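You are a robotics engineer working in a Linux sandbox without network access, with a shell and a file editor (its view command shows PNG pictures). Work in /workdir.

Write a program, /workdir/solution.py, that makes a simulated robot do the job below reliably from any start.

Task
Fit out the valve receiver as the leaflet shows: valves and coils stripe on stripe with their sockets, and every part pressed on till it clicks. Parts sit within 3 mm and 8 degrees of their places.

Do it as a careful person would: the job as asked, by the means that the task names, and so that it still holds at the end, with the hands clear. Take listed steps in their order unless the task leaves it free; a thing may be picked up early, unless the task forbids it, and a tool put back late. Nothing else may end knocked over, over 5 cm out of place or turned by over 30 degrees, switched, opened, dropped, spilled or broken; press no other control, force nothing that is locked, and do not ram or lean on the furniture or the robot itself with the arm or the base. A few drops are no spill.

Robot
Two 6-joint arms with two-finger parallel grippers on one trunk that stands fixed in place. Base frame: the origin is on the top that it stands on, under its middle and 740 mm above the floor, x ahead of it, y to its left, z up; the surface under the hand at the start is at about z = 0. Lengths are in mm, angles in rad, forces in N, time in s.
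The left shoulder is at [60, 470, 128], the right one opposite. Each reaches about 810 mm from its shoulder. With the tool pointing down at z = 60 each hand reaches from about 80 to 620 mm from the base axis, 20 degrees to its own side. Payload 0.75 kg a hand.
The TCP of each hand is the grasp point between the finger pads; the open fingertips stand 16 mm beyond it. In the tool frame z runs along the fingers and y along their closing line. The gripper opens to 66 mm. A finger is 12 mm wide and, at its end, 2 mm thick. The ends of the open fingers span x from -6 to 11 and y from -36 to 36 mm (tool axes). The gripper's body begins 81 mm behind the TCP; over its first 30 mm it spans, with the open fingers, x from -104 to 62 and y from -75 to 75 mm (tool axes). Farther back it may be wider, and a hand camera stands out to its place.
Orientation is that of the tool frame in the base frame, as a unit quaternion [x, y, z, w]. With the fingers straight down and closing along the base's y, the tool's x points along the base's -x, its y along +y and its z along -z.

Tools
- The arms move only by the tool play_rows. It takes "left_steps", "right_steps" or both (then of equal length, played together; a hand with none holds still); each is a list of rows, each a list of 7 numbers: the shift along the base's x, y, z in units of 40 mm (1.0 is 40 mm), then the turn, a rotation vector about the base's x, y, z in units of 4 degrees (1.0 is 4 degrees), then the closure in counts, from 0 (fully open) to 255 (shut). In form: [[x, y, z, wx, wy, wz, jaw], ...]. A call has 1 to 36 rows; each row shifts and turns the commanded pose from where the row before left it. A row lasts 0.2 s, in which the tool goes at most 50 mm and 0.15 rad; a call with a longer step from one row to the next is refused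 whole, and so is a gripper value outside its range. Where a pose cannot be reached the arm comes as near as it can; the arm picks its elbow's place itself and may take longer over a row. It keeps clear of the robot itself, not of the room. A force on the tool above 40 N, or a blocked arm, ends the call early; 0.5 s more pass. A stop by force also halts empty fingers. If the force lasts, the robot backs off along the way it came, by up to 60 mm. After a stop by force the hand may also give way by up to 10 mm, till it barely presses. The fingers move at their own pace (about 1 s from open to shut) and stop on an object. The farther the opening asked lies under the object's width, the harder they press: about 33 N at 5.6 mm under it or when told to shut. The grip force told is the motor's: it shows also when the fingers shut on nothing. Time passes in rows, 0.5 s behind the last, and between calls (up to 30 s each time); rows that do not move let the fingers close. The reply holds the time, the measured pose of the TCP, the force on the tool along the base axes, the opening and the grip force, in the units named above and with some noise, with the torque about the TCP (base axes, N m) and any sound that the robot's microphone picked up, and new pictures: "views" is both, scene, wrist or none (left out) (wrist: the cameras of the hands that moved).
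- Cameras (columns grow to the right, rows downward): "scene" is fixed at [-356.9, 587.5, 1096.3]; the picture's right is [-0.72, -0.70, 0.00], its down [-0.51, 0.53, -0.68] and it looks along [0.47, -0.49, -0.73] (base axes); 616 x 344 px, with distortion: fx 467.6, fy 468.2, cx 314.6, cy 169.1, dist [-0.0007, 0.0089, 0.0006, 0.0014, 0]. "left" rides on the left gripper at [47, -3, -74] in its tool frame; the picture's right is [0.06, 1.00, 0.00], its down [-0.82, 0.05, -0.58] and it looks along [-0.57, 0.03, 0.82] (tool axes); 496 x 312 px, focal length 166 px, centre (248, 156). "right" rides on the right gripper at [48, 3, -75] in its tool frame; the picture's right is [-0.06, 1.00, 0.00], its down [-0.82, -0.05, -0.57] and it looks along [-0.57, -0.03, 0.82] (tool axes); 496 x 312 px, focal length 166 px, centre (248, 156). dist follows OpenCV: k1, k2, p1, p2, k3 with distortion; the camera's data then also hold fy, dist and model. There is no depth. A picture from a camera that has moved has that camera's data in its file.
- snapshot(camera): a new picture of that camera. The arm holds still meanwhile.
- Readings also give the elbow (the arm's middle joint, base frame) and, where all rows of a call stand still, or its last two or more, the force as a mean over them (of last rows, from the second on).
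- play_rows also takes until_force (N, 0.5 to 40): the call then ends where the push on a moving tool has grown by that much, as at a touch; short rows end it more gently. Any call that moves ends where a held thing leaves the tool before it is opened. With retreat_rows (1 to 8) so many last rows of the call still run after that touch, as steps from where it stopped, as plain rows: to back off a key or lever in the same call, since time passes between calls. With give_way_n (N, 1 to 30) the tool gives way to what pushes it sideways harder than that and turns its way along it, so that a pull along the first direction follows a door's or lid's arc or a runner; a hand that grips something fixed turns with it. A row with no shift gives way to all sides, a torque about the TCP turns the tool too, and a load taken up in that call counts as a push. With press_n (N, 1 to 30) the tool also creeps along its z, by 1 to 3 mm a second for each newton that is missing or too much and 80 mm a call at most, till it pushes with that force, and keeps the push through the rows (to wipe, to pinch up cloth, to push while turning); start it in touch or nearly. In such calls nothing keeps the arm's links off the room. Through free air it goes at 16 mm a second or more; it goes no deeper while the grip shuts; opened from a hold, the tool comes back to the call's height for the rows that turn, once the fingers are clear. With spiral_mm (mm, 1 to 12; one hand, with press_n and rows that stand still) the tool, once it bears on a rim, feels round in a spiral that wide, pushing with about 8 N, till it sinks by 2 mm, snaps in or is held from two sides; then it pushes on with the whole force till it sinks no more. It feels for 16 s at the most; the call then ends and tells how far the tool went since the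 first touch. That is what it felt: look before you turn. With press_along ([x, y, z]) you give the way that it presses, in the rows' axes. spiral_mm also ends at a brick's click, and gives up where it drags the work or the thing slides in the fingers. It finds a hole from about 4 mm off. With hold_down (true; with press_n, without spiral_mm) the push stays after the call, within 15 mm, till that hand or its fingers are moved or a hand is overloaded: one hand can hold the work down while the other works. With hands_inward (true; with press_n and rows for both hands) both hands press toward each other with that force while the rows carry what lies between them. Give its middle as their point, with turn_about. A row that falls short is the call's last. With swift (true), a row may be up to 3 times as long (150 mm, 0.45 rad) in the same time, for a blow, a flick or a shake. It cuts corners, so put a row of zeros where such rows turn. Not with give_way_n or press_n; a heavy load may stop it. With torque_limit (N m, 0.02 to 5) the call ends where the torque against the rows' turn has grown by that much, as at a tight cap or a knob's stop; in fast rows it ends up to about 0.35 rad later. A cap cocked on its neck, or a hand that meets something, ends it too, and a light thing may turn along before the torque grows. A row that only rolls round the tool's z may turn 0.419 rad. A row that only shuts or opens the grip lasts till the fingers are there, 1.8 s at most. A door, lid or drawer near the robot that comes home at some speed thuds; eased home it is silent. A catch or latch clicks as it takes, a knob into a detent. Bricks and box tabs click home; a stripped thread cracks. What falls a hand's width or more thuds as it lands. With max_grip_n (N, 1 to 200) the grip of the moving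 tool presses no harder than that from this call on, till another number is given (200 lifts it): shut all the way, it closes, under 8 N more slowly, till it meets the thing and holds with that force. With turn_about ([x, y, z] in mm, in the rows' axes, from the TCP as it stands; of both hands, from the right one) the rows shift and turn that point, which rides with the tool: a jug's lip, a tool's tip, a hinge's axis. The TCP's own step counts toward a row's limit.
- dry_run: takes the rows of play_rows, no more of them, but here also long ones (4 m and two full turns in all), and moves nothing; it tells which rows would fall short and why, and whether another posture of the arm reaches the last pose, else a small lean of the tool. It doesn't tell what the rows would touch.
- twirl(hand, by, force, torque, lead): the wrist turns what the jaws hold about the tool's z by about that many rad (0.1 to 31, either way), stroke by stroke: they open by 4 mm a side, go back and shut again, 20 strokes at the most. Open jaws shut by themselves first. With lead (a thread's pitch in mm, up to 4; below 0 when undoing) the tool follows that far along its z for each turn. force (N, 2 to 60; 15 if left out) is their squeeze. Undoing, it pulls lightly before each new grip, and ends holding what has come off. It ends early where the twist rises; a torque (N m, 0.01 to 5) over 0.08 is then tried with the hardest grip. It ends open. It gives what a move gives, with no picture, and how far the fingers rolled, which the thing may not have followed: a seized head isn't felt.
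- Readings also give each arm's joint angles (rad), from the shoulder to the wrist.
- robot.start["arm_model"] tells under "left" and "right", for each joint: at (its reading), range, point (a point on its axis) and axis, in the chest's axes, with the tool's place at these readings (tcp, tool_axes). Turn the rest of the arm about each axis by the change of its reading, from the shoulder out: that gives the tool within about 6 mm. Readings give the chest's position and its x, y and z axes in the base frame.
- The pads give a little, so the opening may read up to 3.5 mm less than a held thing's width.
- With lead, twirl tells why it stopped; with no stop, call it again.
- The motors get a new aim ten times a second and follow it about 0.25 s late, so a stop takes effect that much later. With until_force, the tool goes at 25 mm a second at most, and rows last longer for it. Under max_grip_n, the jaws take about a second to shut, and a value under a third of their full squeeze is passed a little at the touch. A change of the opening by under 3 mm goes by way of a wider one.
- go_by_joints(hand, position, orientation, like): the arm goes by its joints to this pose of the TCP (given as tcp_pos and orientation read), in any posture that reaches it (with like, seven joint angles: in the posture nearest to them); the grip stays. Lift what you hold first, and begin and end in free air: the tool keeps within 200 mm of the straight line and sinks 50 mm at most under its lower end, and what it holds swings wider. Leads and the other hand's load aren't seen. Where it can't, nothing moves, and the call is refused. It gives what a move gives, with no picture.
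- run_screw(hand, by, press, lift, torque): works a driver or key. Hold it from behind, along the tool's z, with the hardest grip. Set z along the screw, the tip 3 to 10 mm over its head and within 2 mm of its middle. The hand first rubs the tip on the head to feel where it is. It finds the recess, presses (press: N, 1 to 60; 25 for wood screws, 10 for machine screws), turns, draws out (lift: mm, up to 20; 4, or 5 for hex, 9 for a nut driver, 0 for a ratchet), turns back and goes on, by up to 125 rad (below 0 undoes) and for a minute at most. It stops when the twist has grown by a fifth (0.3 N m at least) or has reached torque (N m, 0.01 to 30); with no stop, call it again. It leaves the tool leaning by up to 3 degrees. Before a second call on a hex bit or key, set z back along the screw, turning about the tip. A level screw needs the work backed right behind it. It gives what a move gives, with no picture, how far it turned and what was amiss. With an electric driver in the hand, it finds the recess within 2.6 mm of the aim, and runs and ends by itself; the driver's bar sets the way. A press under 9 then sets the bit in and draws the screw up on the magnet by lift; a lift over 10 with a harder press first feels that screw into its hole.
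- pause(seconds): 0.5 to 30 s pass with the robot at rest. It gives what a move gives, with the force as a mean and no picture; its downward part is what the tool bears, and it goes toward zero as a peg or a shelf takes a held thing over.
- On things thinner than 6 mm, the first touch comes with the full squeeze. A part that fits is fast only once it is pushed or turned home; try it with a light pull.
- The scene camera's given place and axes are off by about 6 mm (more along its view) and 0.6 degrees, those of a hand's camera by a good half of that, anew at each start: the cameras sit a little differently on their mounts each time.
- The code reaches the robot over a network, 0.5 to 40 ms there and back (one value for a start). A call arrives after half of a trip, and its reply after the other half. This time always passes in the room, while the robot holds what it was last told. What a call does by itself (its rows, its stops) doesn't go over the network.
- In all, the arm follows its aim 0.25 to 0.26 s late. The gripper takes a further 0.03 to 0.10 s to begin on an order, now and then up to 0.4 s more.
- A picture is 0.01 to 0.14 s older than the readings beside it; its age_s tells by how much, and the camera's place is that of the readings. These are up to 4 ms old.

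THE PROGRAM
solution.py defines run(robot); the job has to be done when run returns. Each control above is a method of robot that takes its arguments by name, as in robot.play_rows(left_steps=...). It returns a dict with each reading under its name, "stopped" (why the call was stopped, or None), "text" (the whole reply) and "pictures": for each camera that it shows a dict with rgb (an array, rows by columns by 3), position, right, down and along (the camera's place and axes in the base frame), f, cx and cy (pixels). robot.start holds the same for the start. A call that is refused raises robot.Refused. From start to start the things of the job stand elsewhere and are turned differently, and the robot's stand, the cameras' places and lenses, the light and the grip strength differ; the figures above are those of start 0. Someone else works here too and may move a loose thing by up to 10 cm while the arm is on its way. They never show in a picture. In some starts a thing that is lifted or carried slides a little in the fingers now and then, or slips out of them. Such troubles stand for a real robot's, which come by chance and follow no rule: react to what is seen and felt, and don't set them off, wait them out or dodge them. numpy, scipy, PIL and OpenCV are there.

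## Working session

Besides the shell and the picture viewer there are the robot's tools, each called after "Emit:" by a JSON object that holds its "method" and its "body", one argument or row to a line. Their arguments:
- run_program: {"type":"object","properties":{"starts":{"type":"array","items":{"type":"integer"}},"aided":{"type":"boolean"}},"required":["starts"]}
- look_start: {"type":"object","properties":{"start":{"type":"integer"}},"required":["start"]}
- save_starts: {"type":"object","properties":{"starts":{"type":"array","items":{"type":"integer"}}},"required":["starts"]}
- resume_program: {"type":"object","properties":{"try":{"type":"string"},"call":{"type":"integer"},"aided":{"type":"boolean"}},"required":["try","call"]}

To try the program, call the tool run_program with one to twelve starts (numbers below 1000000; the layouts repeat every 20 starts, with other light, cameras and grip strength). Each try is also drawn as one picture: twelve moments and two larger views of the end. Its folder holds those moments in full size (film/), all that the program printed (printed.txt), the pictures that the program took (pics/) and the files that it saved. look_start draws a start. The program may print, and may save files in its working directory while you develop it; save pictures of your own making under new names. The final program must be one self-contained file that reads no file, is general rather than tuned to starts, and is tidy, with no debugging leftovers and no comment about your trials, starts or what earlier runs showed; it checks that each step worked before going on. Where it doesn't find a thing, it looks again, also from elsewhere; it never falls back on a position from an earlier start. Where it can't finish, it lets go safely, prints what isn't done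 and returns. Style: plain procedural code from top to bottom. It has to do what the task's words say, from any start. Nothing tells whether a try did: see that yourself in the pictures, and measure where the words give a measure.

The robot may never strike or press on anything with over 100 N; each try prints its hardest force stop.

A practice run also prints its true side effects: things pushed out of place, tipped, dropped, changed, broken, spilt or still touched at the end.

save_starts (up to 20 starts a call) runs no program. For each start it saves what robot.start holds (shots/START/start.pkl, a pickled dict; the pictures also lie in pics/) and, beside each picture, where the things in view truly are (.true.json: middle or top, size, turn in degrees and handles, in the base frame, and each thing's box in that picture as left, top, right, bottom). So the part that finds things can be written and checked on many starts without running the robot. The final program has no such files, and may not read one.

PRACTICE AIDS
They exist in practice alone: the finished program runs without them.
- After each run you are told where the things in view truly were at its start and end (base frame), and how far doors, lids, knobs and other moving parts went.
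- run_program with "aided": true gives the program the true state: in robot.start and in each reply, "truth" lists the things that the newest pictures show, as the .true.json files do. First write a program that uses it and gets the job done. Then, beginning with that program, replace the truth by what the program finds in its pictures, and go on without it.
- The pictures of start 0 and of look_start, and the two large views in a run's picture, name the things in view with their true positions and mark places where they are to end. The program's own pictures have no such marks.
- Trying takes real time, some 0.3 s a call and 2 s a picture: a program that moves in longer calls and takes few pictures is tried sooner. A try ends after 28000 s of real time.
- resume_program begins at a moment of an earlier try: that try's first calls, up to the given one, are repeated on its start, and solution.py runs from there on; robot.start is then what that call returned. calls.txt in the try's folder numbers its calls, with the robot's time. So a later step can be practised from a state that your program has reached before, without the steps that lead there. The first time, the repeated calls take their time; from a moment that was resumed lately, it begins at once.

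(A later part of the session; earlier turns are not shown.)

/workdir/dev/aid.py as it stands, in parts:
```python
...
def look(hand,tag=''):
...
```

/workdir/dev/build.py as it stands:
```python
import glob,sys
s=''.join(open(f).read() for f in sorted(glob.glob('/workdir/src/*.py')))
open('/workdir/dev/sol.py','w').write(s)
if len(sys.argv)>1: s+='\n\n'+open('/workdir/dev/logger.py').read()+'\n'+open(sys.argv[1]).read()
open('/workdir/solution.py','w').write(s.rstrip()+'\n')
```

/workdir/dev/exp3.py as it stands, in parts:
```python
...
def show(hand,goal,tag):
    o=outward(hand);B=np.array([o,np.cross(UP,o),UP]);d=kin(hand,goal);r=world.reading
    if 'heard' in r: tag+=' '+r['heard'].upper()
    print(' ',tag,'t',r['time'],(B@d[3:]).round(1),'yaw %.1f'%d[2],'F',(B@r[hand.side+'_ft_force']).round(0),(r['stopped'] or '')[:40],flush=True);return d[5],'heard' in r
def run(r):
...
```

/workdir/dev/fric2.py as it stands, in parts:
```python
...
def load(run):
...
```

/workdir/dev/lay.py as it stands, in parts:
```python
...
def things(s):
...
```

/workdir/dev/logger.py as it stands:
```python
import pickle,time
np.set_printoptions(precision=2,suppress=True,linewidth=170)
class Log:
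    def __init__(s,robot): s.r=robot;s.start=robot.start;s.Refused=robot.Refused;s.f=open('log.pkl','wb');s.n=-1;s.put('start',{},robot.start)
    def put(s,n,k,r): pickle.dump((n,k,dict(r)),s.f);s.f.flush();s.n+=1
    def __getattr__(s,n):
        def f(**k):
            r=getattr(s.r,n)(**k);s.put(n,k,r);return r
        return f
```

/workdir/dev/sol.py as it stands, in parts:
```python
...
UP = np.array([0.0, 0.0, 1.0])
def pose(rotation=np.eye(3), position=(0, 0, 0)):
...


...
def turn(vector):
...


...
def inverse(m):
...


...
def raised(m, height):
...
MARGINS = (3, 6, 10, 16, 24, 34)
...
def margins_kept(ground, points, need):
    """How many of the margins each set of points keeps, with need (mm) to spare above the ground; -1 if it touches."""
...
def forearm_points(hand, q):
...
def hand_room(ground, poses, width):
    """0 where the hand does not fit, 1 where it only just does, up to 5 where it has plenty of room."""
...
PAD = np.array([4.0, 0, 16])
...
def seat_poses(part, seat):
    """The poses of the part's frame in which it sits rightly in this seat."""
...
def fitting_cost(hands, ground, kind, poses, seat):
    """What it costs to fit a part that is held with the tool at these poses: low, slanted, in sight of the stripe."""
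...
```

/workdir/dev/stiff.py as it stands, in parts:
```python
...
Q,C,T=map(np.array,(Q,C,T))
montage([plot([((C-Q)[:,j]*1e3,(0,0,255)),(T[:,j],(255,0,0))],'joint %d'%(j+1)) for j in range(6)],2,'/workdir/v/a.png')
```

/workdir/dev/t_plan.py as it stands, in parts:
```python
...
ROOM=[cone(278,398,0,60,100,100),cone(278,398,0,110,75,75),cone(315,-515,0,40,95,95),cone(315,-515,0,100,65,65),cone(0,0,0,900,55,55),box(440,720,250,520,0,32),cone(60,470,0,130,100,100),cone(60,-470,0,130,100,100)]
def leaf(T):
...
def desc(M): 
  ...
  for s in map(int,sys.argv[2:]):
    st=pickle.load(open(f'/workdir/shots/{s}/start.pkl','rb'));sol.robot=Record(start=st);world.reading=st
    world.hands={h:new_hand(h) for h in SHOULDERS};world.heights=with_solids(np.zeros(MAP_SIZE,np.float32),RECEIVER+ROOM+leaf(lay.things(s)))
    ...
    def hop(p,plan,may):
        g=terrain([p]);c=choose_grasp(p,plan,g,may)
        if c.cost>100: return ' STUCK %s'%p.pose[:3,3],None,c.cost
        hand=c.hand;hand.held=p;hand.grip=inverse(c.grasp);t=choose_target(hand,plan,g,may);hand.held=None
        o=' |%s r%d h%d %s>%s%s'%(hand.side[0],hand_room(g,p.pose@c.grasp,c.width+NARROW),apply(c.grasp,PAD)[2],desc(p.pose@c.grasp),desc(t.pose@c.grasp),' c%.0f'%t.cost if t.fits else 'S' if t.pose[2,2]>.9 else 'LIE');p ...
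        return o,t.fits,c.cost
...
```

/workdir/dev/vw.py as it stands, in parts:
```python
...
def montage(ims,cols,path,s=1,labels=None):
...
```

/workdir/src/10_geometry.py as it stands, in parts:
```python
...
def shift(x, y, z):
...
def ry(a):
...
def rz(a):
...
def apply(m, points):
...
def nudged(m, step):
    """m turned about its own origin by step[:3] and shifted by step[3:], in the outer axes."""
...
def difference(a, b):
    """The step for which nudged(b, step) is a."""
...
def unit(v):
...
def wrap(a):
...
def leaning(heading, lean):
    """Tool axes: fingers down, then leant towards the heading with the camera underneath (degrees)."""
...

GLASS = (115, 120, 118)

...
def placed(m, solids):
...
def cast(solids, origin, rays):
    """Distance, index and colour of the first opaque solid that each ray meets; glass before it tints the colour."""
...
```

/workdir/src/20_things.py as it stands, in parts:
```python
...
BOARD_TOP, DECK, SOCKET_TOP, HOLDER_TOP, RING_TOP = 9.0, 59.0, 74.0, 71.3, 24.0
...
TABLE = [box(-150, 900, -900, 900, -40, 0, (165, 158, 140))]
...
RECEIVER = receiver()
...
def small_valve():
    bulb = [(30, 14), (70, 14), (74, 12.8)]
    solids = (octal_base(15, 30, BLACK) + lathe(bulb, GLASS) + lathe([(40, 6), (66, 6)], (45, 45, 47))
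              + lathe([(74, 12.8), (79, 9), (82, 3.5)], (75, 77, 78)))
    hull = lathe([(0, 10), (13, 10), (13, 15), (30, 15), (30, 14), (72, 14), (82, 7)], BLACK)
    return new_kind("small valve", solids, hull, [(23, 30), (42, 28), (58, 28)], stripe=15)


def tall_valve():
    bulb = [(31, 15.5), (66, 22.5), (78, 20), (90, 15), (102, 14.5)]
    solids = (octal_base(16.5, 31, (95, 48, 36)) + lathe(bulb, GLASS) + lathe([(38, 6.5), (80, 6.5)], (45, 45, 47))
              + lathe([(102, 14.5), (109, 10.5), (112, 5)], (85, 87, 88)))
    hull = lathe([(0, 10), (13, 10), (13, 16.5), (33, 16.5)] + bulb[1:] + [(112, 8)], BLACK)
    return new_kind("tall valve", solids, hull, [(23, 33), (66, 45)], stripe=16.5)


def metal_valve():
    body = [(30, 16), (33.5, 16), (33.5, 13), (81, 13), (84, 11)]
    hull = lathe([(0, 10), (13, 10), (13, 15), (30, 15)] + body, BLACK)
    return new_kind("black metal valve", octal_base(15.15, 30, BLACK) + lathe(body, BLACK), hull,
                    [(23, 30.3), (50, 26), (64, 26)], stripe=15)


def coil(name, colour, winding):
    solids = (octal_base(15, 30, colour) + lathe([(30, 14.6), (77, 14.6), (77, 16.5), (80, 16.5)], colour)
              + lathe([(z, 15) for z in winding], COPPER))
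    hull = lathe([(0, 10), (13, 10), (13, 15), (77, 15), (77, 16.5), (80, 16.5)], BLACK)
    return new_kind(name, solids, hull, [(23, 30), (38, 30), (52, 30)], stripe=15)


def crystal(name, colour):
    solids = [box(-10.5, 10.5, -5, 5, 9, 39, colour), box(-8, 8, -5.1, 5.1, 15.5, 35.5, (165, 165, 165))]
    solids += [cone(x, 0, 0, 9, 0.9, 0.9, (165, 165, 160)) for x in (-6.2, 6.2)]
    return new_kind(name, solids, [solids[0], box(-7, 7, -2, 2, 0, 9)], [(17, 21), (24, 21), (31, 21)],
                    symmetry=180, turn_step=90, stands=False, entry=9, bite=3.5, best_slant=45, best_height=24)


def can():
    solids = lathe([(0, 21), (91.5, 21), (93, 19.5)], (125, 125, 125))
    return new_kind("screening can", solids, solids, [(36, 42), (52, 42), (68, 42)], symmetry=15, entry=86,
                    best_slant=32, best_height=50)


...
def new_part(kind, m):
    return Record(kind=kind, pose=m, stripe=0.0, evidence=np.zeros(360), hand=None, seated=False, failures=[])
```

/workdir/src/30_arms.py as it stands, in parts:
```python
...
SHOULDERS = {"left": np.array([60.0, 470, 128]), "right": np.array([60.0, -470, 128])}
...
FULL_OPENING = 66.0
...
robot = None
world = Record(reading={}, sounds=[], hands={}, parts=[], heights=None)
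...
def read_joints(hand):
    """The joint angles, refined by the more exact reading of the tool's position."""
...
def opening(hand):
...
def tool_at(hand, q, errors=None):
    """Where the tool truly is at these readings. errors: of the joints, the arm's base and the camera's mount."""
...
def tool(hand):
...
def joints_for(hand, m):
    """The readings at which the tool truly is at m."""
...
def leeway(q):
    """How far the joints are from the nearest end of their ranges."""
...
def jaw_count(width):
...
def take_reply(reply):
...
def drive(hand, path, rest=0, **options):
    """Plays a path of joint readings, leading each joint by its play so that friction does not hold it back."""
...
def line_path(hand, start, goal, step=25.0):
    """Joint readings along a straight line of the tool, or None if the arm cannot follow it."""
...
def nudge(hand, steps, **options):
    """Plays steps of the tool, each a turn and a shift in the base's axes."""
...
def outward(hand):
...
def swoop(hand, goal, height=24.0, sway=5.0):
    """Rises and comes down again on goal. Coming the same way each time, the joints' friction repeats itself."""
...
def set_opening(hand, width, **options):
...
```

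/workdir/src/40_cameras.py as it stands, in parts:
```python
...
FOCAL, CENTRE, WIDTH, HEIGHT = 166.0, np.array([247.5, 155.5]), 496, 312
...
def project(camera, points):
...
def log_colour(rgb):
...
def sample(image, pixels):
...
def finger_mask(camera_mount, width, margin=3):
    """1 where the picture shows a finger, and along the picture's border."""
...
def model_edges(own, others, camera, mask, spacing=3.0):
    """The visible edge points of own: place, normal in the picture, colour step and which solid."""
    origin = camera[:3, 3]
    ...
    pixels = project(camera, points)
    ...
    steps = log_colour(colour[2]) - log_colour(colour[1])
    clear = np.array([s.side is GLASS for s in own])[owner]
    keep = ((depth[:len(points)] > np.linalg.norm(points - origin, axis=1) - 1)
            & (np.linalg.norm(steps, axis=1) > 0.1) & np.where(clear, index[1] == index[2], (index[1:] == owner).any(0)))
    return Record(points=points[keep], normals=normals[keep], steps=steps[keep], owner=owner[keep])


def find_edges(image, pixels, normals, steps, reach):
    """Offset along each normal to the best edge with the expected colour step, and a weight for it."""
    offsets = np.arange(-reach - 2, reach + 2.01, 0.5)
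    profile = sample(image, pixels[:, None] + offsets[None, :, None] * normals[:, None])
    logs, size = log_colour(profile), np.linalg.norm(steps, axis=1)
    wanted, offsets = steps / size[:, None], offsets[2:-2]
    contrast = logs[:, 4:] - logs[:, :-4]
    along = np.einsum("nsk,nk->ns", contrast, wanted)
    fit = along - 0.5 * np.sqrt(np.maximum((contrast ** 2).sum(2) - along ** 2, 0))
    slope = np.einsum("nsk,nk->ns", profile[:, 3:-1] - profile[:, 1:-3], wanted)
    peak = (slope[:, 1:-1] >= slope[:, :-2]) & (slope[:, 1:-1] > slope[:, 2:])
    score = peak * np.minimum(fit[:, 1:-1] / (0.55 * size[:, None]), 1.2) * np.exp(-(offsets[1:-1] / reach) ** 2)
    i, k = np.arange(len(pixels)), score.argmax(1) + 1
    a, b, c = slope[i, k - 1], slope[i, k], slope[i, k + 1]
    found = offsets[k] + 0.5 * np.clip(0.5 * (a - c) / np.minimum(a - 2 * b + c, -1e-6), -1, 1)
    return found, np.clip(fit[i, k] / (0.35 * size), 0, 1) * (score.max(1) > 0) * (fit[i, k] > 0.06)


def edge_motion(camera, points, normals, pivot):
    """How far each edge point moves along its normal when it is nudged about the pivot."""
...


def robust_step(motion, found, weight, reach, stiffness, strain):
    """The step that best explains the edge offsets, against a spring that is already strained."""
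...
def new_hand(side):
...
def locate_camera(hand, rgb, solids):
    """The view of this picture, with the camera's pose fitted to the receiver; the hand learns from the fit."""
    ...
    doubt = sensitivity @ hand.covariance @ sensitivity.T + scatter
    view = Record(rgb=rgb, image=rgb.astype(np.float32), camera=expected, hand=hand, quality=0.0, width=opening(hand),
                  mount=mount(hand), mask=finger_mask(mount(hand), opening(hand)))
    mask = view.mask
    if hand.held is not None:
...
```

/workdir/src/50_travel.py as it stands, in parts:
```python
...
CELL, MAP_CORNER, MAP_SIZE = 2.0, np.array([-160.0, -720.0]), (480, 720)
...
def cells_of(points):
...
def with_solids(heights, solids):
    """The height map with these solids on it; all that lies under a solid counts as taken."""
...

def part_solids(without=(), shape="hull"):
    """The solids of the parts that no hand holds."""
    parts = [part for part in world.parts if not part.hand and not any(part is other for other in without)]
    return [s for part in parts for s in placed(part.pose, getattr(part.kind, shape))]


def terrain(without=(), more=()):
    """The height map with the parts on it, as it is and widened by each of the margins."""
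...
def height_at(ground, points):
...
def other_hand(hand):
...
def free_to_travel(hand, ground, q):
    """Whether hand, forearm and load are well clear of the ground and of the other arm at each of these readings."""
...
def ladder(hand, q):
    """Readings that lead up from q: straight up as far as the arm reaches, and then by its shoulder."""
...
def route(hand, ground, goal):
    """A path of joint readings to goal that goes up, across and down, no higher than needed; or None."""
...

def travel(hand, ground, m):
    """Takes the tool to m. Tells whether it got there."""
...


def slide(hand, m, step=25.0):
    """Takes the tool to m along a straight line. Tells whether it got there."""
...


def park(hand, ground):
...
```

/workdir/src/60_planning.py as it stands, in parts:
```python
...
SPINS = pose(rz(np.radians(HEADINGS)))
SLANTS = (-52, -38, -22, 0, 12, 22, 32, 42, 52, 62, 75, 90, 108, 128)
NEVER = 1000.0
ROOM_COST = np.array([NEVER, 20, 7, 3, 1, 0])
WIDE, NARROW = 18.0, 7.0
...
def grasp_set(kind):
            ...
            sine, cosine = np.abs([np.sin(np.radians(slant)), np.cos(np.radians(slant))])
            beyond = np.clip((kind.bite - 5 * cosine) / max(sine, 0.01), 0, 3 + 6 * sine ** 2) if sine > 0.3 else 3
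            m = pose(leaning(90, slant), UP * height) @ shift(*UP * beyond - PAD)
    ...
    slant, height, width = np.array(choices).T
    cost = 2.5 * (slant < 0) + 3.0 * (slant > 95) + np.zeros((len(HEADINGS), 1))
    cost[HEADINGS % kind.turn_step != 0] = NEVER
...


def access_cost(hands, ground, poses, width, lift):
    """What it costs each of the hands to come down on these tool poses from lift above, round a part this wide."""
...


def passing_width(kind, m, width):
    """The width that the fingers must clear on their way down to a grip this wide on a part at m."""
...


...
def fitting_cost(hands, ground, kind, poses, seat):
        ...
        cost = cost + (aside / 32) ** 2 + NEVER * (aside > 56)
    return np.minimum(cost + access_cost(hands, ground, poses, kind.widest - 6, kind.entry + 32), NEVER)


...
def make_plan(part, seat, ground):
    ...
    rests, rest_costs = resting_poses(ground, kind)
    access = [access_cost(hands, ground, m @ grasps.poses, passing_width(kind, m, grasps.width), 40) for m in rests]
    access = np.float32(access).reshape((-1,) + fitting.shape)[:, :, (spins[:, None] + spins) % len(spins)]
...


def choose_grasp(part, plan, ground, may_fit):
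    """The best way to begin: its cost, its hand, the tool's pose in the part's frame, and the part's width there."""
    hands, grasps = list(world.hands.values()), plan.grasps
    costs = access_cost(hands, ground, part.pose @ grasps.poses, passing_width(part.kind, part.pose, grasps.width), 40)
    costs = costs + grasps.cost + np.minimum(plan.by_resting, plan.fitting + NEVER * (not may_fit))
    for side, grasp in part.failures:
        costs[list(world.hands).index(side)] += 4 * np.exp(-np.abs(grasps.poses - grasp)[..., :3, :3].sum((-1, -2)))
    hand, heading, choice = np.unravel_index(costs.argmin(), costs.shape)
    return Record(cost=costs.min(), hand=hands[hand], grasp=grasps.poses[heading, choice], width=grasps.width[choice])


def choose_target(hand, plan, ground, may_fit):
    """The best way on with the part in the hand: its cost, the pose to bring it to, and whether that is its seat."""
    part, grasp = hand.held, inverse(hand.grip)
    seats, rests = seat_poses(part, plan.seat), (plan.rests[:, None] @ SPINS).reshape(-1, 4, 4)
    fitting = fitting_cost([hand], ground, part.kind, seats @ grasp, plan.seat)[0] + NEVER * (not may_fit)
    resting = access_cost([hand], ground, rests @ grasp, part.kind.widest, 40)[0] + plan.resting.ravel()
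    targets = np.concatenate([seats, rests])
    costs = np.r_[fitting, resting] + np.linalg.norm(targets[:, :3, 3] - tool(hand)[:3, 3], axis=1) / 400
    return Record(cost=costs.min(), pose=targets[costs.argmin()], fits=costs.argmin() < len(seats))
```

```bash
cd /workdir; python3 - <<'E'
p='/workdir/src/60_planning.py';s=open(p).read()
s=s.replace("SLANTS = (-52, -38, -22, 0, 12, 22, 32, 42, 52, 62, 75, 90, 108, 128)","SLANTS = (-100, -80, -62, -45, -25, 0, 12, 22, 32, 42, 52, 62, 72, 82, 94, 108, 122, 138)\nSKEWS = (0, -14, 14, -27, 27)")
s=s.replace("beyond = np.clip((kind.bite - 5 * cosine) / max(sine, 0.01), 0, 3 + 6 * sine ** 2) if sine > 0.3 else 3","beyond = np.clip((kind.bite - 6 * cosine) / sine, -1, 3 + 6 * sine ** 2) if sine > 0.5 else 3")
s=s.replace("cost = 2.5 * (slant < 0) + 3.0 * (slant > 95)","cost = 2.5 * (slant < 0) + 1.0 * (np.abs(slant) > 100)")
a=s.index('def access_cost');b=s.index('def passing_width')
s=s[:a]+'''def access_cost(hands, ground, kind, poses, width, lift=30):
    """What it costs each of the hands to come down on these tool poses from lift above, round a part this wide."""
    costs = np.full((len(hands),) + poses.shape[:-2], NEVER)
    level = (np.abs(poses[..., 2, 1]) < (0.55 if kind.turn_step < 90 else 0.3)) & (poses[..., 2, 2] < -0.1)
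    some, width = poses[level], np.broadcast_to(width, level.shape)[level]
    found = np.zeros((len(hands), len(some))) + 16 * some[:, 2, 1] ** 2
    for cost, hand in zip(found, hands):
        q, above = joints_for(hand, some), joints_for(hand, raised(some, lift))
        spare = np.minimum(leeway(q), leeway(above))
        smooth = np.abs(above - q).max(-1) < 0.3 + lift / 150
        clear = margins_kept(ground, forearm_points(hand, q), 50) == len(MARGINS)
        cost += np.where((spare > 0.02) & smooth & clear, 14 * np.maximum(0.25 - spare, 0), NEVER)
        cost += 0.6 * np.abs(q[:, 3]) + 0.2 * np.abs(q[:, 5]) + 1.5 * np.maximum(1.2 - q[:, 2], 0)
    usable = (found < NEVER).any(0)
    some, width = some[usable], width[usable]
    room = ROOM_COST[hand_room(ground, some, width + WIDE)]
    tight = room > 3
    room[tight] = np.minimum(room[tight], 3 + ROOM_COST[hand_room(ground, raised(some[tight], 0.45 * kind.bite),
                                                                  width[tight] + NARROW)])
    found[:, usable] += room
    costs[:, level] = np.minimum(found, NEVER)
    return costs


'''+s[b:]
s=s.replace("access_cost(hands, ground, poses, kind.widest - 6","access_cost(hands, ground, kind, poses, kind.widest - 6")
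s=s.replace("access = [access_cost(hands, ground, m @ grasps.poses, passing_width(kind, m, grasps.width), 40) for m in rests]","access = [access_cost(hands, ground, kind, m @ grasps.poses, passing_width(kind, m, grasps.width)) for m in rests]")
s=s.replace("access_cost([hand], ground, rests @ grasp, part.kind.widest, 40)","access_cost([hand], ground, part.kind, rests @ grasp, part.kind.widest)")
a=s.index('def choose_grasp');b=s.index('def choose_target')
s=s[:a]+'''def choose_grasp(part, plan, ground, may_fit):
    """The best way to begin: its cost, its hand, the tool's pose in the part's frame, and the part's width there.
    The fingers may come askew to a lying part, which turns as they shut."""
    hands, grasps, kind = list(world.hands.values()), plan.grasps, part.kind
    onward = grasps.cost + np.minimum(plan.by_resting, plan.fitting + NEVER * (not may_fit))
    for side, grasp in part.failures:
        onward[list(world.hands).index(side)] += 6 * np.exp(-np.abs(grasps.poses - grasp)[..., :3, :3].sum((-1, -2)))
    best, middles = None, pose(position=np.outer(grasps.height, UP))
    for skew in SKEWS if abs(part.pose[2, 2]) < 0.5 else SKEWS[:1]:
        poses = middles @ pose(turn(part.pose[2, :3] * np.radians(skew))) @ inverse(middles) @ grasps.poses
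        width = passing_width(kind, part.pose, grasps.width) / np.cos(np.radians(skew)) + 0.15 * abs(skew)
        costs = access_cost(hands, ground, kind, part.pose @ poses, width) + onward + 0.25 * abs(skew)
        hand, heading, choice = np.unravel_index(costs.argmin(), costs.shape)
        if best is None or costs.min() < best.cost:
            best = Record(cost=costs.min(), hand=hands[hand], approach=poses[heading, choice], passing=width[choice],
                          grasp=grasps.poses[heading, choice], width=grasps.width[choice])
    return best


'''+s[b:]
open(p,'w').write(s)
p='/workdir/src/20_things.py';s=open(p).read()
s=s.replace("[(23, 30), (42, 28), (58, 28)]","[(23, 30), (38, 28), (52, 28), (65, 28)]").replace("[(23, 33), (66, 45)]","[(23, 33), (66, 45), (96, 29.5)]").replace("[(23, 30.3), (50, 26), (64, 26)]","[(23, 30.3), (46, 26), (60, 26), (73, 26)]").replace("[(23, 30), (38, 30), (52, 30)]","[(23, 30), (37, 30), (52, 30), (66, 30)]").replace("[(36, 42), (52, 42), (68, 42)]","[(22, 42), (38, 42), (54, 42), (70, 42)]").replace("bite=3.5","bite=3.2")
open(p,'w').write(s)
p='/workdir/dev/t_plan.py';s=open(p).read()
s=s.replace("hand_room(g,p.pose@c.grasp,c.width+NARROW)","hand_room(g,raised(p.pose@c.approach,.45*p.kind.bite),c.passing+NARROW)").replace("desc(p.pose@c.grasp)","desc(p.pose@c.approach)")
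open(p,'w').write(s)
E
export OMP_NUM_THREADS=1 OPENBLAS_NUM_THREADS=1; python3 dev/build.py; (python3 dev/t_plan.py 36 0 1 2 3 4 5 6 7 8 9 > /tmp/a.txt & python3 dev/t_plan.py 36 10 11 12 13 14 15 16 17 18 19 > /tmp/b.txt; wait); cat /tmp/a.txt /tmp/b.txt | tr '\n' '~' | sed 's/~time [0-9.]*~--/ --/g' | tr '~' '\n' | cut -c1-200; grep time /tmp/a.txt | head -3
```

```text
-- 0 -- 1
EARLY fluted k 19 32  |l r3 h6 (501,39,31 h-109 l32)>(152,88,21 h150 l32)S
blue cry 1001 STUCK [522.1 -13.7  14. ] -- 2
EARLY tall val 25 1002  |l r2 h91 (506,-7,39 h97 l-32)>(132,174,104 h-120 l52)S -- 3 -- 4
EARLY black me 26 45  |r r2 h43 (522,-60,29 h-102 l-23)>(124,-237,52 h-30 l72)S -- 5
EARLY small va 31 36  |l r5 h40 (515,61,32 h5 l16)>(131,251,23 h-135 l18)LIE -- 6 -- 7
EARLY red coil 40 48  |r r5 h25 (511,0,32 h27 l16)>(119,-199,24 h-45 l18)LIE
yellow c 41 |r r1 h31 (501,-326,27 h13 l4)>(169,-249,18 h135 l4)LIE |r r5 h24 (167,-247,15 h135 l-38)>(300,-80,99 h0 l52) c3 -- 8 -- 9
small va 43 |r r2 h63 (535,-96,30 h143 l12)>(128,-170,22 h0 l9)LIE |r r5 h60 (117,-170,19 h180 l-38)>(175,-161,73 h14 l52)S |r r5 h20 (181,-160,36 h180 l22)>(431,-76,97 h0 l22) c1 -- 10 -- 11 -- 12 --
EARLY green co 23 47  |r r2 h63 (503,-47,31 h-91 l-16)>(134,-180,72 h0 l72)S
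small va 42 |r r2 h39 (500,-127,30 h-91 l-8)>(155,84,21 h-45 l-9)LIE |l r5 h60 (126,113,19 h135 l-38)>(176,83,73 h-45 l52)S |r r5 h20 (180,78,36 h119 l22)>(431,-76,97 h0 l22) c1 -- 14
EARLY fluted k 15 1001  |r r4 h7 (518,-39,33 h75 l22)>(140,-141,23 h120 l22)S -- 15 -- 16
EARLY small va 21 27  |l r3 h35 (448,133,29 h-131 l-18)>(144,112,44 h-30 l72)S -- 17
EARLY small va 23 28  |l r3 h50 (466,117,29 h-20 l-9)>(253,150,65 h0 l82)S
EARLY fluted k 18 1001  |l r3 h6 (514,4,31 h-91 l32)>(130,-167,21 h-90 l32)S -- 18
EARLY blue cry 33 1001  |r r2 h16 (508,-13,26 h-166 l-17)>(174,-200,17 h180 l-17)LIE -- 19
EARLY fluted k 18 1001  |r r3 h7 (514,-2,33 h33 l22)>(130,-161,23 h120 l22)S
tall val 1002 STUCK [ 508.9 -181.6   24.1]
time 28.9
time 19.9
time 19.1
time 19.4
```

```bash
cd /workdir; python3 - <<'E'
p='/workdir/src/40_cameras.py';s=open(p).read()
# views keep their joints; edges may have an unknown colour step
s=s.replace('''    view = Record(rgb=rgb, image=rgb.astype(np.float32), camera=expected, hand=hand, quality=0.0, width=opening(hand),
                  mount=mount(hand), mask=finger_mask(mount(hand), opening(hand)))
''','''    view = Record(rgb=rgb, image=rgb.astype(np.float32), camera=expected, hand=hand, quality=0.0, width=opening(hand),
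                  joints=q, mount=mount(hand), mask=finger_mask(mount(hand), opening(hand)))
''')
s=s.replace('''    clear = np.array([s.side is GLASS for s in own])[owner]
''','''    clear, shiny = np.array([(s.side is GLASS, s.side is MIRROR) for s in own])[owner].T
    steps[shiny & (index[1] != index[2]) | clear] = np.nan
''').replace('''            & (np.linalg.norm(steps, axis=1) > 0.1) &''','''            & ~(np.linalg.norm(steps, axis=1) < 0.1) &''')
a=s.index('def find_edges');b=s.index('def edge_motion')
s=s[:a]+'''def find_edges(image, pixels, normals, steps, reach):
    """Offset along each normal to the best edge with the expected colour step (NaN: any), and a weight for it."""
    offsets = np.arange(-reach - 2, reach + 2.01, 0.5)
    profile = sample(image, pixels[:, None] + offsets[None, :, None] * normals[:, None])
    logs, unknown = log_colour(profile), np.isnan(steps[:, :1])
    size = np.where(unknown[:, 0], 0.4, np.linalg.norm(steps, axis=1))
    contrast, change, offsets = logs[:, 4:] - logs[:, :-4], profile[:, 3:-1] - profile[:, 1:-3], offsets[2:-2]
    wanted = np.where(unknown[..., None], unit(contrast), (steps / size[:, None])[:, None])
    along, slope = (contrast * wanted).sum(2), (change * wanted).sum(2)
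    fit = along - 0.5 * np.sqrt(np.maximum((contrast ** 2).sum(2) - along ** 2, 0))
    peak = (slope[:, 1:-1] >= slope[:, :-2]) & (slope[:, 1:-1] > slope[:, 2:])
    score = peak * np.minimum(fit[:, 1:-1] / (0.55 * size[:, None]), 1.2) * np.exp(-(offsets[1:-1] / reach) ** 2)
    i, k = np.arange(len(pixels)), score.argmax(1) + 1
    a, b, c = slope[i, k - 1], slope[i, k], slope[i, k + 1]
    found = offsets[k] + 0.5 * np.clip(0.5 * (a - c) / np.minimum(a - 2 * b + c, -1e-6), -1, 1)
    return found, np.clip(fit[i, k] / (0.35 * size), 0, 1) * (score.max(1) > 0) * (fit[i, k] > 0.06)


'''+s[b:]
s+='''def look(hand):
    picture = take_reply(robot.snapshot(camera=hand.side))["pictures"][hand.side]
    return locate_camera(hand, picture["rgb"], part_solids())


'''
open(p,'w').write(s)
p='/workdir/src/10_geometry.py';s=open(p).read()
s=s.replace("GLASS = (115, 120, 118)","GLASS, MIRROR = (115, 120, 118), (125, 125, 125)")
open(p,'w').write(s)
p='/workdir/src/20_things.py';s=open(p).read()
s=s.replace("(93, 19.5)], (125, 125, 125))","(93, 19.5)], MIRROR)")
s=s.replace("return Record(kind=kind, pose=m, stripe=0.0, evidence=np.zeros(360), hand=None, seated=False, failures=[])","return Record(kind=kind, pose=m, stripe=0.0, evidence=np.zeros(360), views=[], hand=None, seated=False,\n                  failures=[])")
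open(p,'w').write(s)
p='/workdir/src/50_travel.py';s=open(p).read()
s=s.replace('''def part_solids(without=(), shape="hull"):
    """The solids of the parts that no hand holds."""''','''def part_solids(without=()):
    """The hulls of the parts that no hand holds."""''').replace("getattr(part.kind, shape)","part.kind.hull")
a=s.index('def travel');b=s.index('def slide')
s=s[:a]+'''def short_cut(hand, ground, m):
    """A straight path to a pose near by, if the hand has about as much room on the way as at its ends; or None."""
    path = line_path(hand, tool(hand), m, 15.0) if np.linalg.norm(m[:3, 3] - tool(hand)[:3, 3]) < 140 else None
    if path is None or hand.held:
        return None
    room = hand_room(ground, tool_at(hand, np.array([read_joints(hand)] + path)), FULL_OPENING * (1 - hand.jaw / 255))
    return path if room.min() >= np.clip(min(room[0], room[-1]), 3, 4) else None


def travel(hand, ground, m):
    """Takes the tool to m. Tells whether it got there."""
    goal = joints_for(hand, m)
    path = short_cut(hand, ground, m) or route(hand, ground, goal) if leeway(goal) > -1e-6 else None
    return path is not None and drive(hand, path)


def rise(hand, ground):
    """Lifts the hand until it is well clear of everything."""
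    rungs = ladder(hand, read_joints(hand))
    free = free_to_travel(hand, ground, rungs)
    return drive(hand, list(rungs[1:max(free.argmax(), 2) + 1 if free.any() else 7]))


'''+s[b:]
open(p,'w').write(s)
E
cat > src/45_fitting.py <<'E'
# ---------------------------------------------------------------- fitting parts to pictures

def frame_of(view, in_hand):
    return view.camera @ inverse(view.mount) if in_hand else np.eye(4)


def fit_solids(solids, start, views, others, stiffness, reaches, in_hand=False):
    """Lays the solids' edges on those of the views. Returns their pose and the share of edges found in each view."""
    m = start
    for reach in reaches:
        motions, offsets, weights = [], [], []
        for view in views:
            frame = frame_of(view, in_hand)
            edges = model_edges(placed(frame @ m, solids), others, view.camera, view.mask, 2.0)
            found, weight = find_edges(view.image, project(view.camera, edges.points), edges.normals, edges.steps,
                                       reach)
            motions.append(edge_motion(inverse(frame) @ view.camera, apply(inverse(frame), edges.points),
                                       edges.normals, m[:3, 3]))
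            offsets.append(found)
            weights.append(weight)
        step, trust, _ = robust_step(np.vstack(motions), np.concatenate(offsets), np.concatenate(weights), reach,
                                     stiffness, difference(m, start))
        m = nudged(m, step)
    return m, np.array([t.sum() / (len(t) + 8) for t in np.split(trust, np.cumsum([len(w) for w in weights])[:-1])])


def fit_part(part, start, views, others, springs, reaches, in_hand=False):
    """Fits the part from the pose start on. springs: how stiffly it is held there, in turn and in place."""
    kind, middle = part.kind, shift(0, 0, part.kind.length / 2)
    stiffness = np.diag(np.array(springs, float))
    stiffness[:3, :3] += 1e6 * (kind.turn_step < 90) * np.outer(start[:3, 2], start[:3, 2])
    solids = placed(inverse(middle) @ pose(rz(part.stripe)), kind.solids)
    m, shares = fit_solids(solids, start @ middle, views, others, stiffness, reaches, in_hand)
    return m @ inverse(middle), shares


def stripe_seen(part):
    return part.evidence.max() > 0.25


def look_for_stripe(part, m, view, others):
    """Gathers what the view tells of the white stripe on the base of the part at m, and places the stripe by it."""
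    angles = np.radians(np.arange(360))
    out = rz(angles) @ [0, -1, 0]
    points = apply(m, out * part.kind.stripe + np.array([17.0, 20, 23, 26])[:, None, None] * UP)
    to_camera, pixels = view.camera[:3, 3] - points, project(view.camera, points)
    far = np.linalg.norm(to_camera, axis=2)
    facing = (unit(to_camera) * (out @ m[:3, :3].T)).sum(2)
    depth = cast(others, view.camera[:3, 3], -unit(to_camera).reshape(-1, 3))[0].reshape(far.shape)
    seen = (facing > 0.12) & (sample(view.mask, pixels) < 0.5) & (depth > far - 3) & (to_camera @ view.camera[:3, 2] < 0)
    white = sample(view.image, pixels).min(2)
    white = (white * seen).sum(0) / np.maximum(seen.sum(0), 1)
    seen = seen.sum(0) >= 2
    middle = np.mean([np.roll(white, k) for k in range(-6, 7)], 0)
    flanks = [np.where(np.roll(seen, k), np.roll(white, k), np.nan) for k in (-17, 17)]
    across = np.cross(m[:3, 2], out @ m[:3, :3].T)
    breadth = 3.4 * np.linalg.norm(project(view.camera, points[1] + across) - pixels[1], axis=1) * facing[1].clip(0.3) ** 0.5
    ridge = np.log((middle + 15) / (np.fmax(*flanks) + 15)) / np.clip(breadth / 3, 0.3, 1)
    usable = np.roll(seen, 7) & np.roll(seen, -7) & ~np.isnan(ridge)
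    part.evidence = part.evidence + np.where(usable, np.minimum(breadth / 3, 1.5) ** 2 * (ridge.clip(0) - 0.2), 0)
    if stripe_seen(part):
        weights = np.maximum(part.evidence - 0.4 * part.evidence.max(), 0)
        weights *= np.abs(wrap(angles - angles[part.evidence.argmax()])) < 0.3
        part.stripe = np.angle(weights @ np.exp(1j * angles))
    else:
        part.stripe = angles[(np.exp(4 * np.cos(angles[:, None] - angles)) @ part.evidence).argmax()]


def surroundings(part):
    return RECEIVER + TABLE + [s for other in world.parts if other is not part and not other.hand
                               for s in placed(other.pose, other.kind.solids)]


def see_part(part, view):
    """Refines the pose of a resting part by one more view. Tells whether the view shows it there."""
    others, springs = surroundings(part), (300, 300, 60, 0.05, 0.05, 0.5)
    m, shares = fit_part(part, part.pose, [view], others, springs, (7, 5, 3, 2, 1.5))
    part.share = shares[0]
    if shares[0] < 0.2:
        return False
    if np.linalg.norm(apply(m, UP * part.kind.length / 2) - apply(part.pose, UP * part.kind.length / 2)) > 4:
        part.views = []
    part.views = part.views[-2:] + [view]
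    part.pose = fit_part(part, m, part.views, others, springs, (2, 1.5))[0]
    if part.kind.stripe:
        look_for_stripe(part, part.pose, view, others)
    return True


def see_grip(hand, view):
    """Finds how the part lies in the fingers. Tells whether the view shows it."""
    part, others = hand.held, surroundings(hand.held)
    springs, fits = (2000, 30, 600, 0.02, 0.3, 0.02), []
    for pivot, slip in ((0, 0), (0, 7), (0, -7), (0.2, 0), (-0.2, 0), (0, 14)):
        start = shift(*PAD) @ pose(ry(pivot)) @ shift(*-PAD) @ hand.grip @ shift(0, 0, -slip)
        fits.append(fit_part(part, start, [view], others, springs, (8, 6, 4, 3, 2, 1.5), True))
        if fits[0][1][0] > 0.4:
            break
    m, shares = max(fits, key=lambda fit: fit[1][0] + 0.08 * (fit is fits[0]))
    part.share = shares[0]
    if shares[0] > 0.2:
        hand.grip = m
    if part.kind.stripe:
        part.evidence *= 0.3
        look_for_stripe(part, frame_of(view, True) @ hand.grip, view, others)
    return shares[0] > 0.2


E
cat > src/70_handling.py <<'E'
# ---------------------------------------------------------------- picking up, putting down and pressing home

def note(*words):
    pass


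def come_down(hand, goal, tolerance, sway=5.0, tries=4):
    """Brings the tool over goal within the tolerance, a little above it. Tells whether that worked."""
    for attempt in range(tries):
        swoop(hand, raised(goal, 4 if attempt else 9), sway=sway)
        miss = difference(goal, tool(hand))
        note("swoop", miss[3:], np.degrees(miss[:3]))
        if world.reading["stopped"]:
            return False
        if np.hypot(*miss[3:5]) < tolerance and -miss[5] < 14 and np.linalg.norm(miss[:3]) < 0.03:
            return True
    return np.hypot(*miss[3:5]) < 2 * tolerance


def sink(hand, goal, slack=1.0):
    """Goes on down to the height of goal, or until something bears the hand. Returns how far above goal it is."""
    above = tool(hand)[2, 3] - goal[2, 3]
    for _ in range(3):
        if above < slack:
            break
        nudge(hand, [np.r_[0, 0, 0, -UP * above / 3]] * 3 + [np.zeros(6)])
        before, above = above, tool(hand)[2, 3] - goal[2, 3]
        note("sink", difference(goal, tool(hand))[3:])
        if before > 4 and before - above < 0.2 * before:
            break
    return above


def roomiest(ground, kind, m, width):
    """The opening, and the tool's pose at or just above m, that leave the fingers the most room."""
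    options = [(min(width + more, FULL_OPENING), raised(m, lift * kind.bite), penalty + 3 * lift)
               for more, penalty in ((32, 0), (WIDE, 0.4), (12, 1.2), (NARROW, 2.5)) for lift in (0, 0.15, 0.3, 0.45)]
    return min(options, key=lambda option: ROOM_COST[hand_room(ground, option[1], option[0])] + option[2])[:2]


def look_before(hand, ground, m):
    """Takes the open hand to where its camera overlooks the grasp m. Tells whether it got there."""
    poses = [raised(m @ shift(10, 0, -back), lift) for lift in (0, 25, 50) for back in (60, 85)]
    poses = np.concatenate([poses, tool_at(hand, ladder(hand, joints_for(hand, m))[3:])])
    good = (leeway(joints_for(hand, poses)) > 0.01) & (hand_room(ground, poses, FULL_OPENING) >= 4)
    hand.jaw = 0.0
    return good.any() and travel(hand, ground, poses[good.argmax()])


def holding(hand):
    return opening(hand) > min(width for _, width in hand.held.kind.holds) * 0.4


def let_go(hand, width):
    """Opens the fingers and lifts the hand clear."""
    part = hand.held
    set_opening(hand, width)
    hand.held, part.hand, part.views = None, None, []
    rise(hand, terrain())


def pick_up(part, choice):
    """Grips the part and lifts it. Tells whether it hangs in the fingers."""
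    hand, ground = choice.hand, terrain([part])
    width, goal = roomiest(ground, part.kind, part.pose @ choice.approach, choice.passing)
    hand.jaw = jaw_count(width)
    if not travel(hand, terrain(), raised(goal, 28)):
        return False
    if not see_part(part, look(hand)):
        part.lost = True
        return False
    width, goal = roomiest(ground, part.kind, part.pose @ choice.approach, choice.passing)
    play_room = (width - choice.passing) / 2
    note("pick", "open", width, "share", part.share, "pose", part.pose[:3, 3], part.pose[:3, 2])
    sway = np.clip(play_room - 5, 0, 5) if abs(part.pose[2, 2]) > 0.5 else 5
    if not come_down(hand, goal, 1.8, sway) or sink(hand, goal) > 1 + 0.4 * part.kind.bite:
        rise(hand, terrain())
        return False
    gripped = inverse(tool(hand)) @ part.pose
    set_opening(hand, 0)
    hand.held, part.hand = part, hand
    hand.grip = inverse(choice.grasp) @ choice.approach @ gripped
    hand.grip = shift(0, -apply(hand.grip, apply(choice.grasp, PAD) * UP)[1], 0) @ hand.grip
    note("shut", opening(hand), "expected", choice.width)
    if not choice.width - 6 < opening(hand) < choice.width + 4:
        let_go(hand, width)
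        return False
    rise(hand, ground)
    if not holding(hand):
        lose(hand)
        return False
    see_grip(hand, look(hand))
    note("grip", part.share, opening(hand), hand.grip[:3, 3], hand.grip[:3, 2], "stripe", part.evidence.max())
    return True


def lose(hand):
    """Takes note that the part has slipped out of the fingers."""
    part = hand.held
    part.pose, part.lost = tool(hand) @ hand.grip, True
    part.pose[2, 3] = 0
    let_go(hand, FULL_OPENING)


def carry(hand, ground, m):
    """Brings the held part to the pose m and looks at it. Returns the view, or None if that failed."""
    arrived = travel(hand, ground, m @ inverse(hand.grip))
    if not holding(hand):
        lose(hand)
    if not arrived or not hand.held:
        return None
    view = look(hand)
    see_grip(hand, view)
    note("carried", view.quality, hand.held.share, hand.grip[:3, 3], hand.grip[:3, 2], "stripe", hand.held.evidence.max())
    return view


def put_down(hand, ground, m):
    """Sets the held part down in the pose m. Tells whether that worked."""
    part = hand.held
    if carry(hand, ground, raised(m, 28)) is None:
        return False
    goal = m @ inverse(hand.grip)
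    if leeway(joints_for(hand, goal)) < 0 or not come_down(hand, goal, 5, tries=3):
        return False
    sink(hand, raised(goal, -1.5), 2.0)
    part.pose = tool(hand) @ hand.grip
    note("down", difference(part.pose, m)[3:], np.degrees(difference(part.pose, m)[:3]))
    part.pose = pose(m[:3, :3], np.r_[part.pose[:2, 3], m[2, 3]])
    let_go(hand, roomiest(ground, part.kind, goal, part.kind.widest)[0])
    return True


def seat_aim(hand, view, seat):
    """The tool's pose that seats the held part, corrected by where this view puts the tool."""
    poses = seat_poses(hand.held, seat)
    nearest = poses[((tool(hand) @ hand.grip)[:3, :3] * poses[:, :3, :3]).sum((1, 2)).argmax()]
    return tool_at(hand, view.joints) @ inverse(frame_of(view, True)) @ nearest @ inverse(hand.grip)


def offset(hand, aim):
    """How the held part lies against where the tool's pose aim would put it."""
    return difference(tool(hand) @ hand.grip, aim @ hand.grip)


def clicked():
    return any(word in sound for sound in world.sounds for word in ("snap", "click"))


def wiggle(hand, aim, strokes):
    """Presses the part down while rocking it, until it clicks or sinks no more. Returns how far the push has gone."""
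    out, pushed, stalled = outward(hand), 0.0, 0
    for stroke in range(strokes):
        before = offset(hand, aim)
        rock = np.r_[0, 0, 0.07, 2.5 * out]
        down = np.r_[0, 0, 0, -1.2 * UP - 0.45 * out]
        nudge(hand, [down + rock, down, down - 2 * rock, down, down + rock],
              turn_about=list(tool(hand)[:3, :3] @ hand.grip[:3, 3]))
        after = offset(hand, aim)
        pushed += 6 - (before[5] - after[5])
        note("wiggle", after[3:], np.degrees(after[:3]), world.reading[hand.side + "_ft_force"], pushed, world.sounds)
        if clicked() or world.reading["stopped"] or pushed > 17:
            break
    return pushed


def press_home(hand, ground, seat):
    """Fits the held part into its seat. Tells whether it clicked home."""
    part, kind = hand.held, hand.held.kind
    near = seat_poses(part, seat)
    near = near[fitting_cost([hand], ground, kind, near @ inverse(hand.grip), seat)[0].argmin()]
    view = carry(hand, ground, raised(near, kind.entry + 22))
    if view is None or kind.stripe and not stripe_seen(part):
        return False
    for attempt in range(3):
        swoop(hand, raised(seat_aim(hand, view, seat), kind.entry + 10))
        view = look(hand)
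        see_grip(hand, view)
        aim = seat_aim(hand, view, seat)
        note("hover", view.quality, part.share, hand.grip[:3, 3], hand.grip[:3, 2], part.evidence.max())
        if not holding(hand):
            lose(hand)
            return False
        come_down(hand, raised(aim, kind.entry + 2), 1.0, tries=5)
        world.sounds = []
        while offset(hand, aim)[5] > 30:
            before = offset(hand, aim)[5]
            slide(hand, raised(aim, max(before - 30, 18)), 8.0)
            note("slide", offset(hand, aim)[3:], world.reading[hand.side + "_ft_force"])
            if offset(hand, aim)[5] > before - 6:
                break
        sink(hand, raised(aim, min(kind.entry - 6, 8)), 4.0)
        pushed = wiggle(hand, aim, 6)
        nudge(hand, [np.r_[0, 0, 0, (UP + 0.37 * outward(hand)) * max(pushed, 0) / 2]] * 2)
        view = look(hand)
        see_grip(hand, view)
        found = frame_of(view, True) @ hand.grip
        note("pressed", world.sounds, part.share, found[:3, 3] - seat[:3, 3], found[:3, 2])
        if clicked() or found[2, 3] - seat[2, 3] < 2.5:
            part.pose, part.seated = found, True
            let_go(hand, roomiest(ground, kind, aim, kind.widest - 2)[0])
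            return True
        slide(hand, raised(aim, kind.entry + 16), 8.0)
    return False


E
cat > src/55_survey.py <<'E'
# ---------------------------------------------------------------- choosing where to look from

def view_worth(ground, cameras, mask, points):
    """How well each camera sees each point, from 0 to 1, and the directions that it sees them in."""
    local = apply(inverse(cameras), points)
    depth = np.maximum(local[..., 2], 1)
    column, row = np.moveaxis(local[..., :2] / depth[..., None] * FOCAL + CENTRE, -1, 0)
    free = 1 - mask[row.clip(0, HEIGHT - 1).astype(int), column.clip(0, WIDTH - 1).astype(int)]
    back = cameras[:, None, :3, 3] - points
    for height in (20, 45, 80):
        on_the_way = points + back * (height / np.maximum(back[..., 2:], 1))
        free = free * (on_the_way[..., 2] > height_at(ground[..., 0], on_the_way))
    sharp = np.minimum(230 / np.sqrt(depth * np.linalg.norm(back, axis=2)), 1.15) ** 2
    return np.float32(free * sharp * np.clip((unit(back)[..., 2] - 0.35) / 0.35, 0, 1)), np.float32(unit(back))


def choose_views(ground, points, count, taken):
    """Hands and tool poses that together show the points best, beyond what the views already taken show."""
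    options = []
    middle, spread = points.mean(0), np.ptp(points, axis=0) / 2 + 90
    for hand in world.hands.values():
        random = np.random.default_rng(len(taken))
        places = np.c_[middle[:2] + spread[:2] * random.uniform(-1, 1, (3000, 2)), random.uniform(150, 250, 3000)]
        poses = pose(leaning(random.uniform(-180, 180, 3000), random.uniform(-28, 22, 3000)), places)
        q = joints_for(hand, poses)
        usable = np.nonzero((leeway(q) > 0.08) & (np.abs(q[:, 3]) < 1) & (np.abs(q[:, 5]) < 2.4))[0][:900]
        usable = usable[free_to_travel(hand, ground, q[usable])][:450]
        mask = finger_mask(mount(hand), FULL_OPENING, 10)
        mask[:12] = mask[:, :12] = mask[:, -12:] = 1
        options += [(hand, m, worth, directions) for m, worth, directions
                    in zip(poses[usable], *view_worth(ground, poses[usable] @ mount(hand), mask, points))]
    if not options:
        return []
    worth, directions = np.array([o[2] for o in options]), np.array([o[3] for o in options])
    fresh, covered, chosen = np.ones_like(worth), np.zeros(len(points)), []
    known = [[result[0] for result in view_worth(ground, view.camera[None], view.mask, points)] for view in taken]
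    while len(chosen) < count:
        if known:
            seen, seen_from = known.pop()
        else:
            chosen.append(((1 - np.exp(-worth * fresh)) @ np.exp(-covered)).argmax())
            seen, seen_from = worth[chosen[-1]] * fresh[chosen[-1]], directions[chosen[-1]]
        covered += seen
        fresh *= 1 - np.minimum(seen, 0.9) * np.exp(((directions * seen_from).sum(2) - 1) / 0.07)
    return [options[i][:2] for i in chosen]


def look_over(ground, points, count, taken):
    """Takes this many more pictures of the points."""
    stations, views = choose_views(ground, points, count, taken), []
    for hand in world.hands.values():
        left = [m for owner, m in stations if owner is hand]
        if left:
            park(other_hand(hand), ground)
        while left:
            joints = joints_for(hand, np.array(left))
            m = left.pop(np.abs((joints - read_joints(hand)) * [3, 3, 2, 1, 1, 1]).max(1).argmin())
            hand.jaw = 0.0
            if travel(hand, ground, m):
                views.append(look(hand))
        park(hand, ground)
    return views


def table_points(ground, low, high, step):
    """Points where the middle of a part may be, between these corners."""
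    places = np.stack(np.meshgrid(*[np.arange(a, b, step) for a, b in zip(low, high)]), -1).reshape(-1, 2)
    heights = height_at(ground[..., 0], places)
    return np.c_[places, heights + 15][heights < SOCKET_TOP + 1]


E
cat > dev/t_surv.py <<'E'
from t_plan import *
s=2
st=pickle.load(open(f'/workdir/shots/{s}/start.pkl','rb'));sol.robot=Record(start=st);world.reading=dict(st)
world.hands={h:new_hand(h) for h in SHOULDERS};world.heights=with_solids(np.zeros(MAP_SIZE,np.float32),RECEIVER+ROOM+leaf(lay.things(s)))
for h in world.hands.values():
    sg=np.sign(SHOULDERS[h.side][1]);q=joints_for(h,pose(leaning(-10*sg,0),SHOULDERS[h.side]+[230,-40*sg,130]));print(q);h.q=q
sol.read_joints=lambda h:h.q
g=terrain();P=table_points(g,(80,-470),(640,320),32.);g2=g.copy();g2[...,1:]=np.maximum(g2[...,1:],115)
t=time.time();S=choose_views(g2,P,14,[]);print(len(P),time.time()-t)
im=np.zeros((480,720,3),np.uint8)+np.uint8(np.clip(g[...,:1],0,120));cov=0;cnt=0
for h,m in S:
    print(h.side,desc(m));c=m@mount(h);w=view_worth(g,c[None],finger_mask(mount(h),66,8),P)[0][0];cov=cov+w;cnt=cnt+(w>.3)
    cv2.arrowedLine(im,tuple(map(int,cells_of(c[:3,3])[::-1])),tuple(map(int,cells_of(c[:3,3]+c[:3,2]*80)[::-1])),(255,0,0) if h.side=='left' else (0,255,0),2)
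for p,c,n in zip(P,cov,cnt): cv2.putText(im,str(n),tuple(map(int,cells_of(p)[::-1]-[3,-3])),0,.35,(255,255,0) if c>1.5 else (255,80,255),1)
vw.montage([im[40:440,90:560]],1,'/workdir/v/a.png',2)
E
python3 dev/build.py; cd dev; python3 t_surv.py
```

```text
[-0.2 -0.4  1.9 -0.   1.7  0. ]
[ 0.2 -0.4  1.9  0.   1.7 -0. ]
421 0.32131242752075195
left (276,115,201 h-93 l-13)
right (366,-250,155 h115 l-22)
right (178,-39,187 h4 l-13)
left (481,59,172 h179 l-26)
right (360,-395,179 h111 l-16)
left (495,215,176 h-87 l-12)
right (467,-204,171 h-60 l-21)
right (235,-187,165 h16 l-19)
left (382,208,182 h-85 l-19)
right (503,-359,222 h78 l-21)
right (273,-76,187 h-22 l-26)
left (132,156,163 h-96 l-18)
right (173,-321,206 h97 l-19)
right (403,-42,210 h-76 l-24)
```

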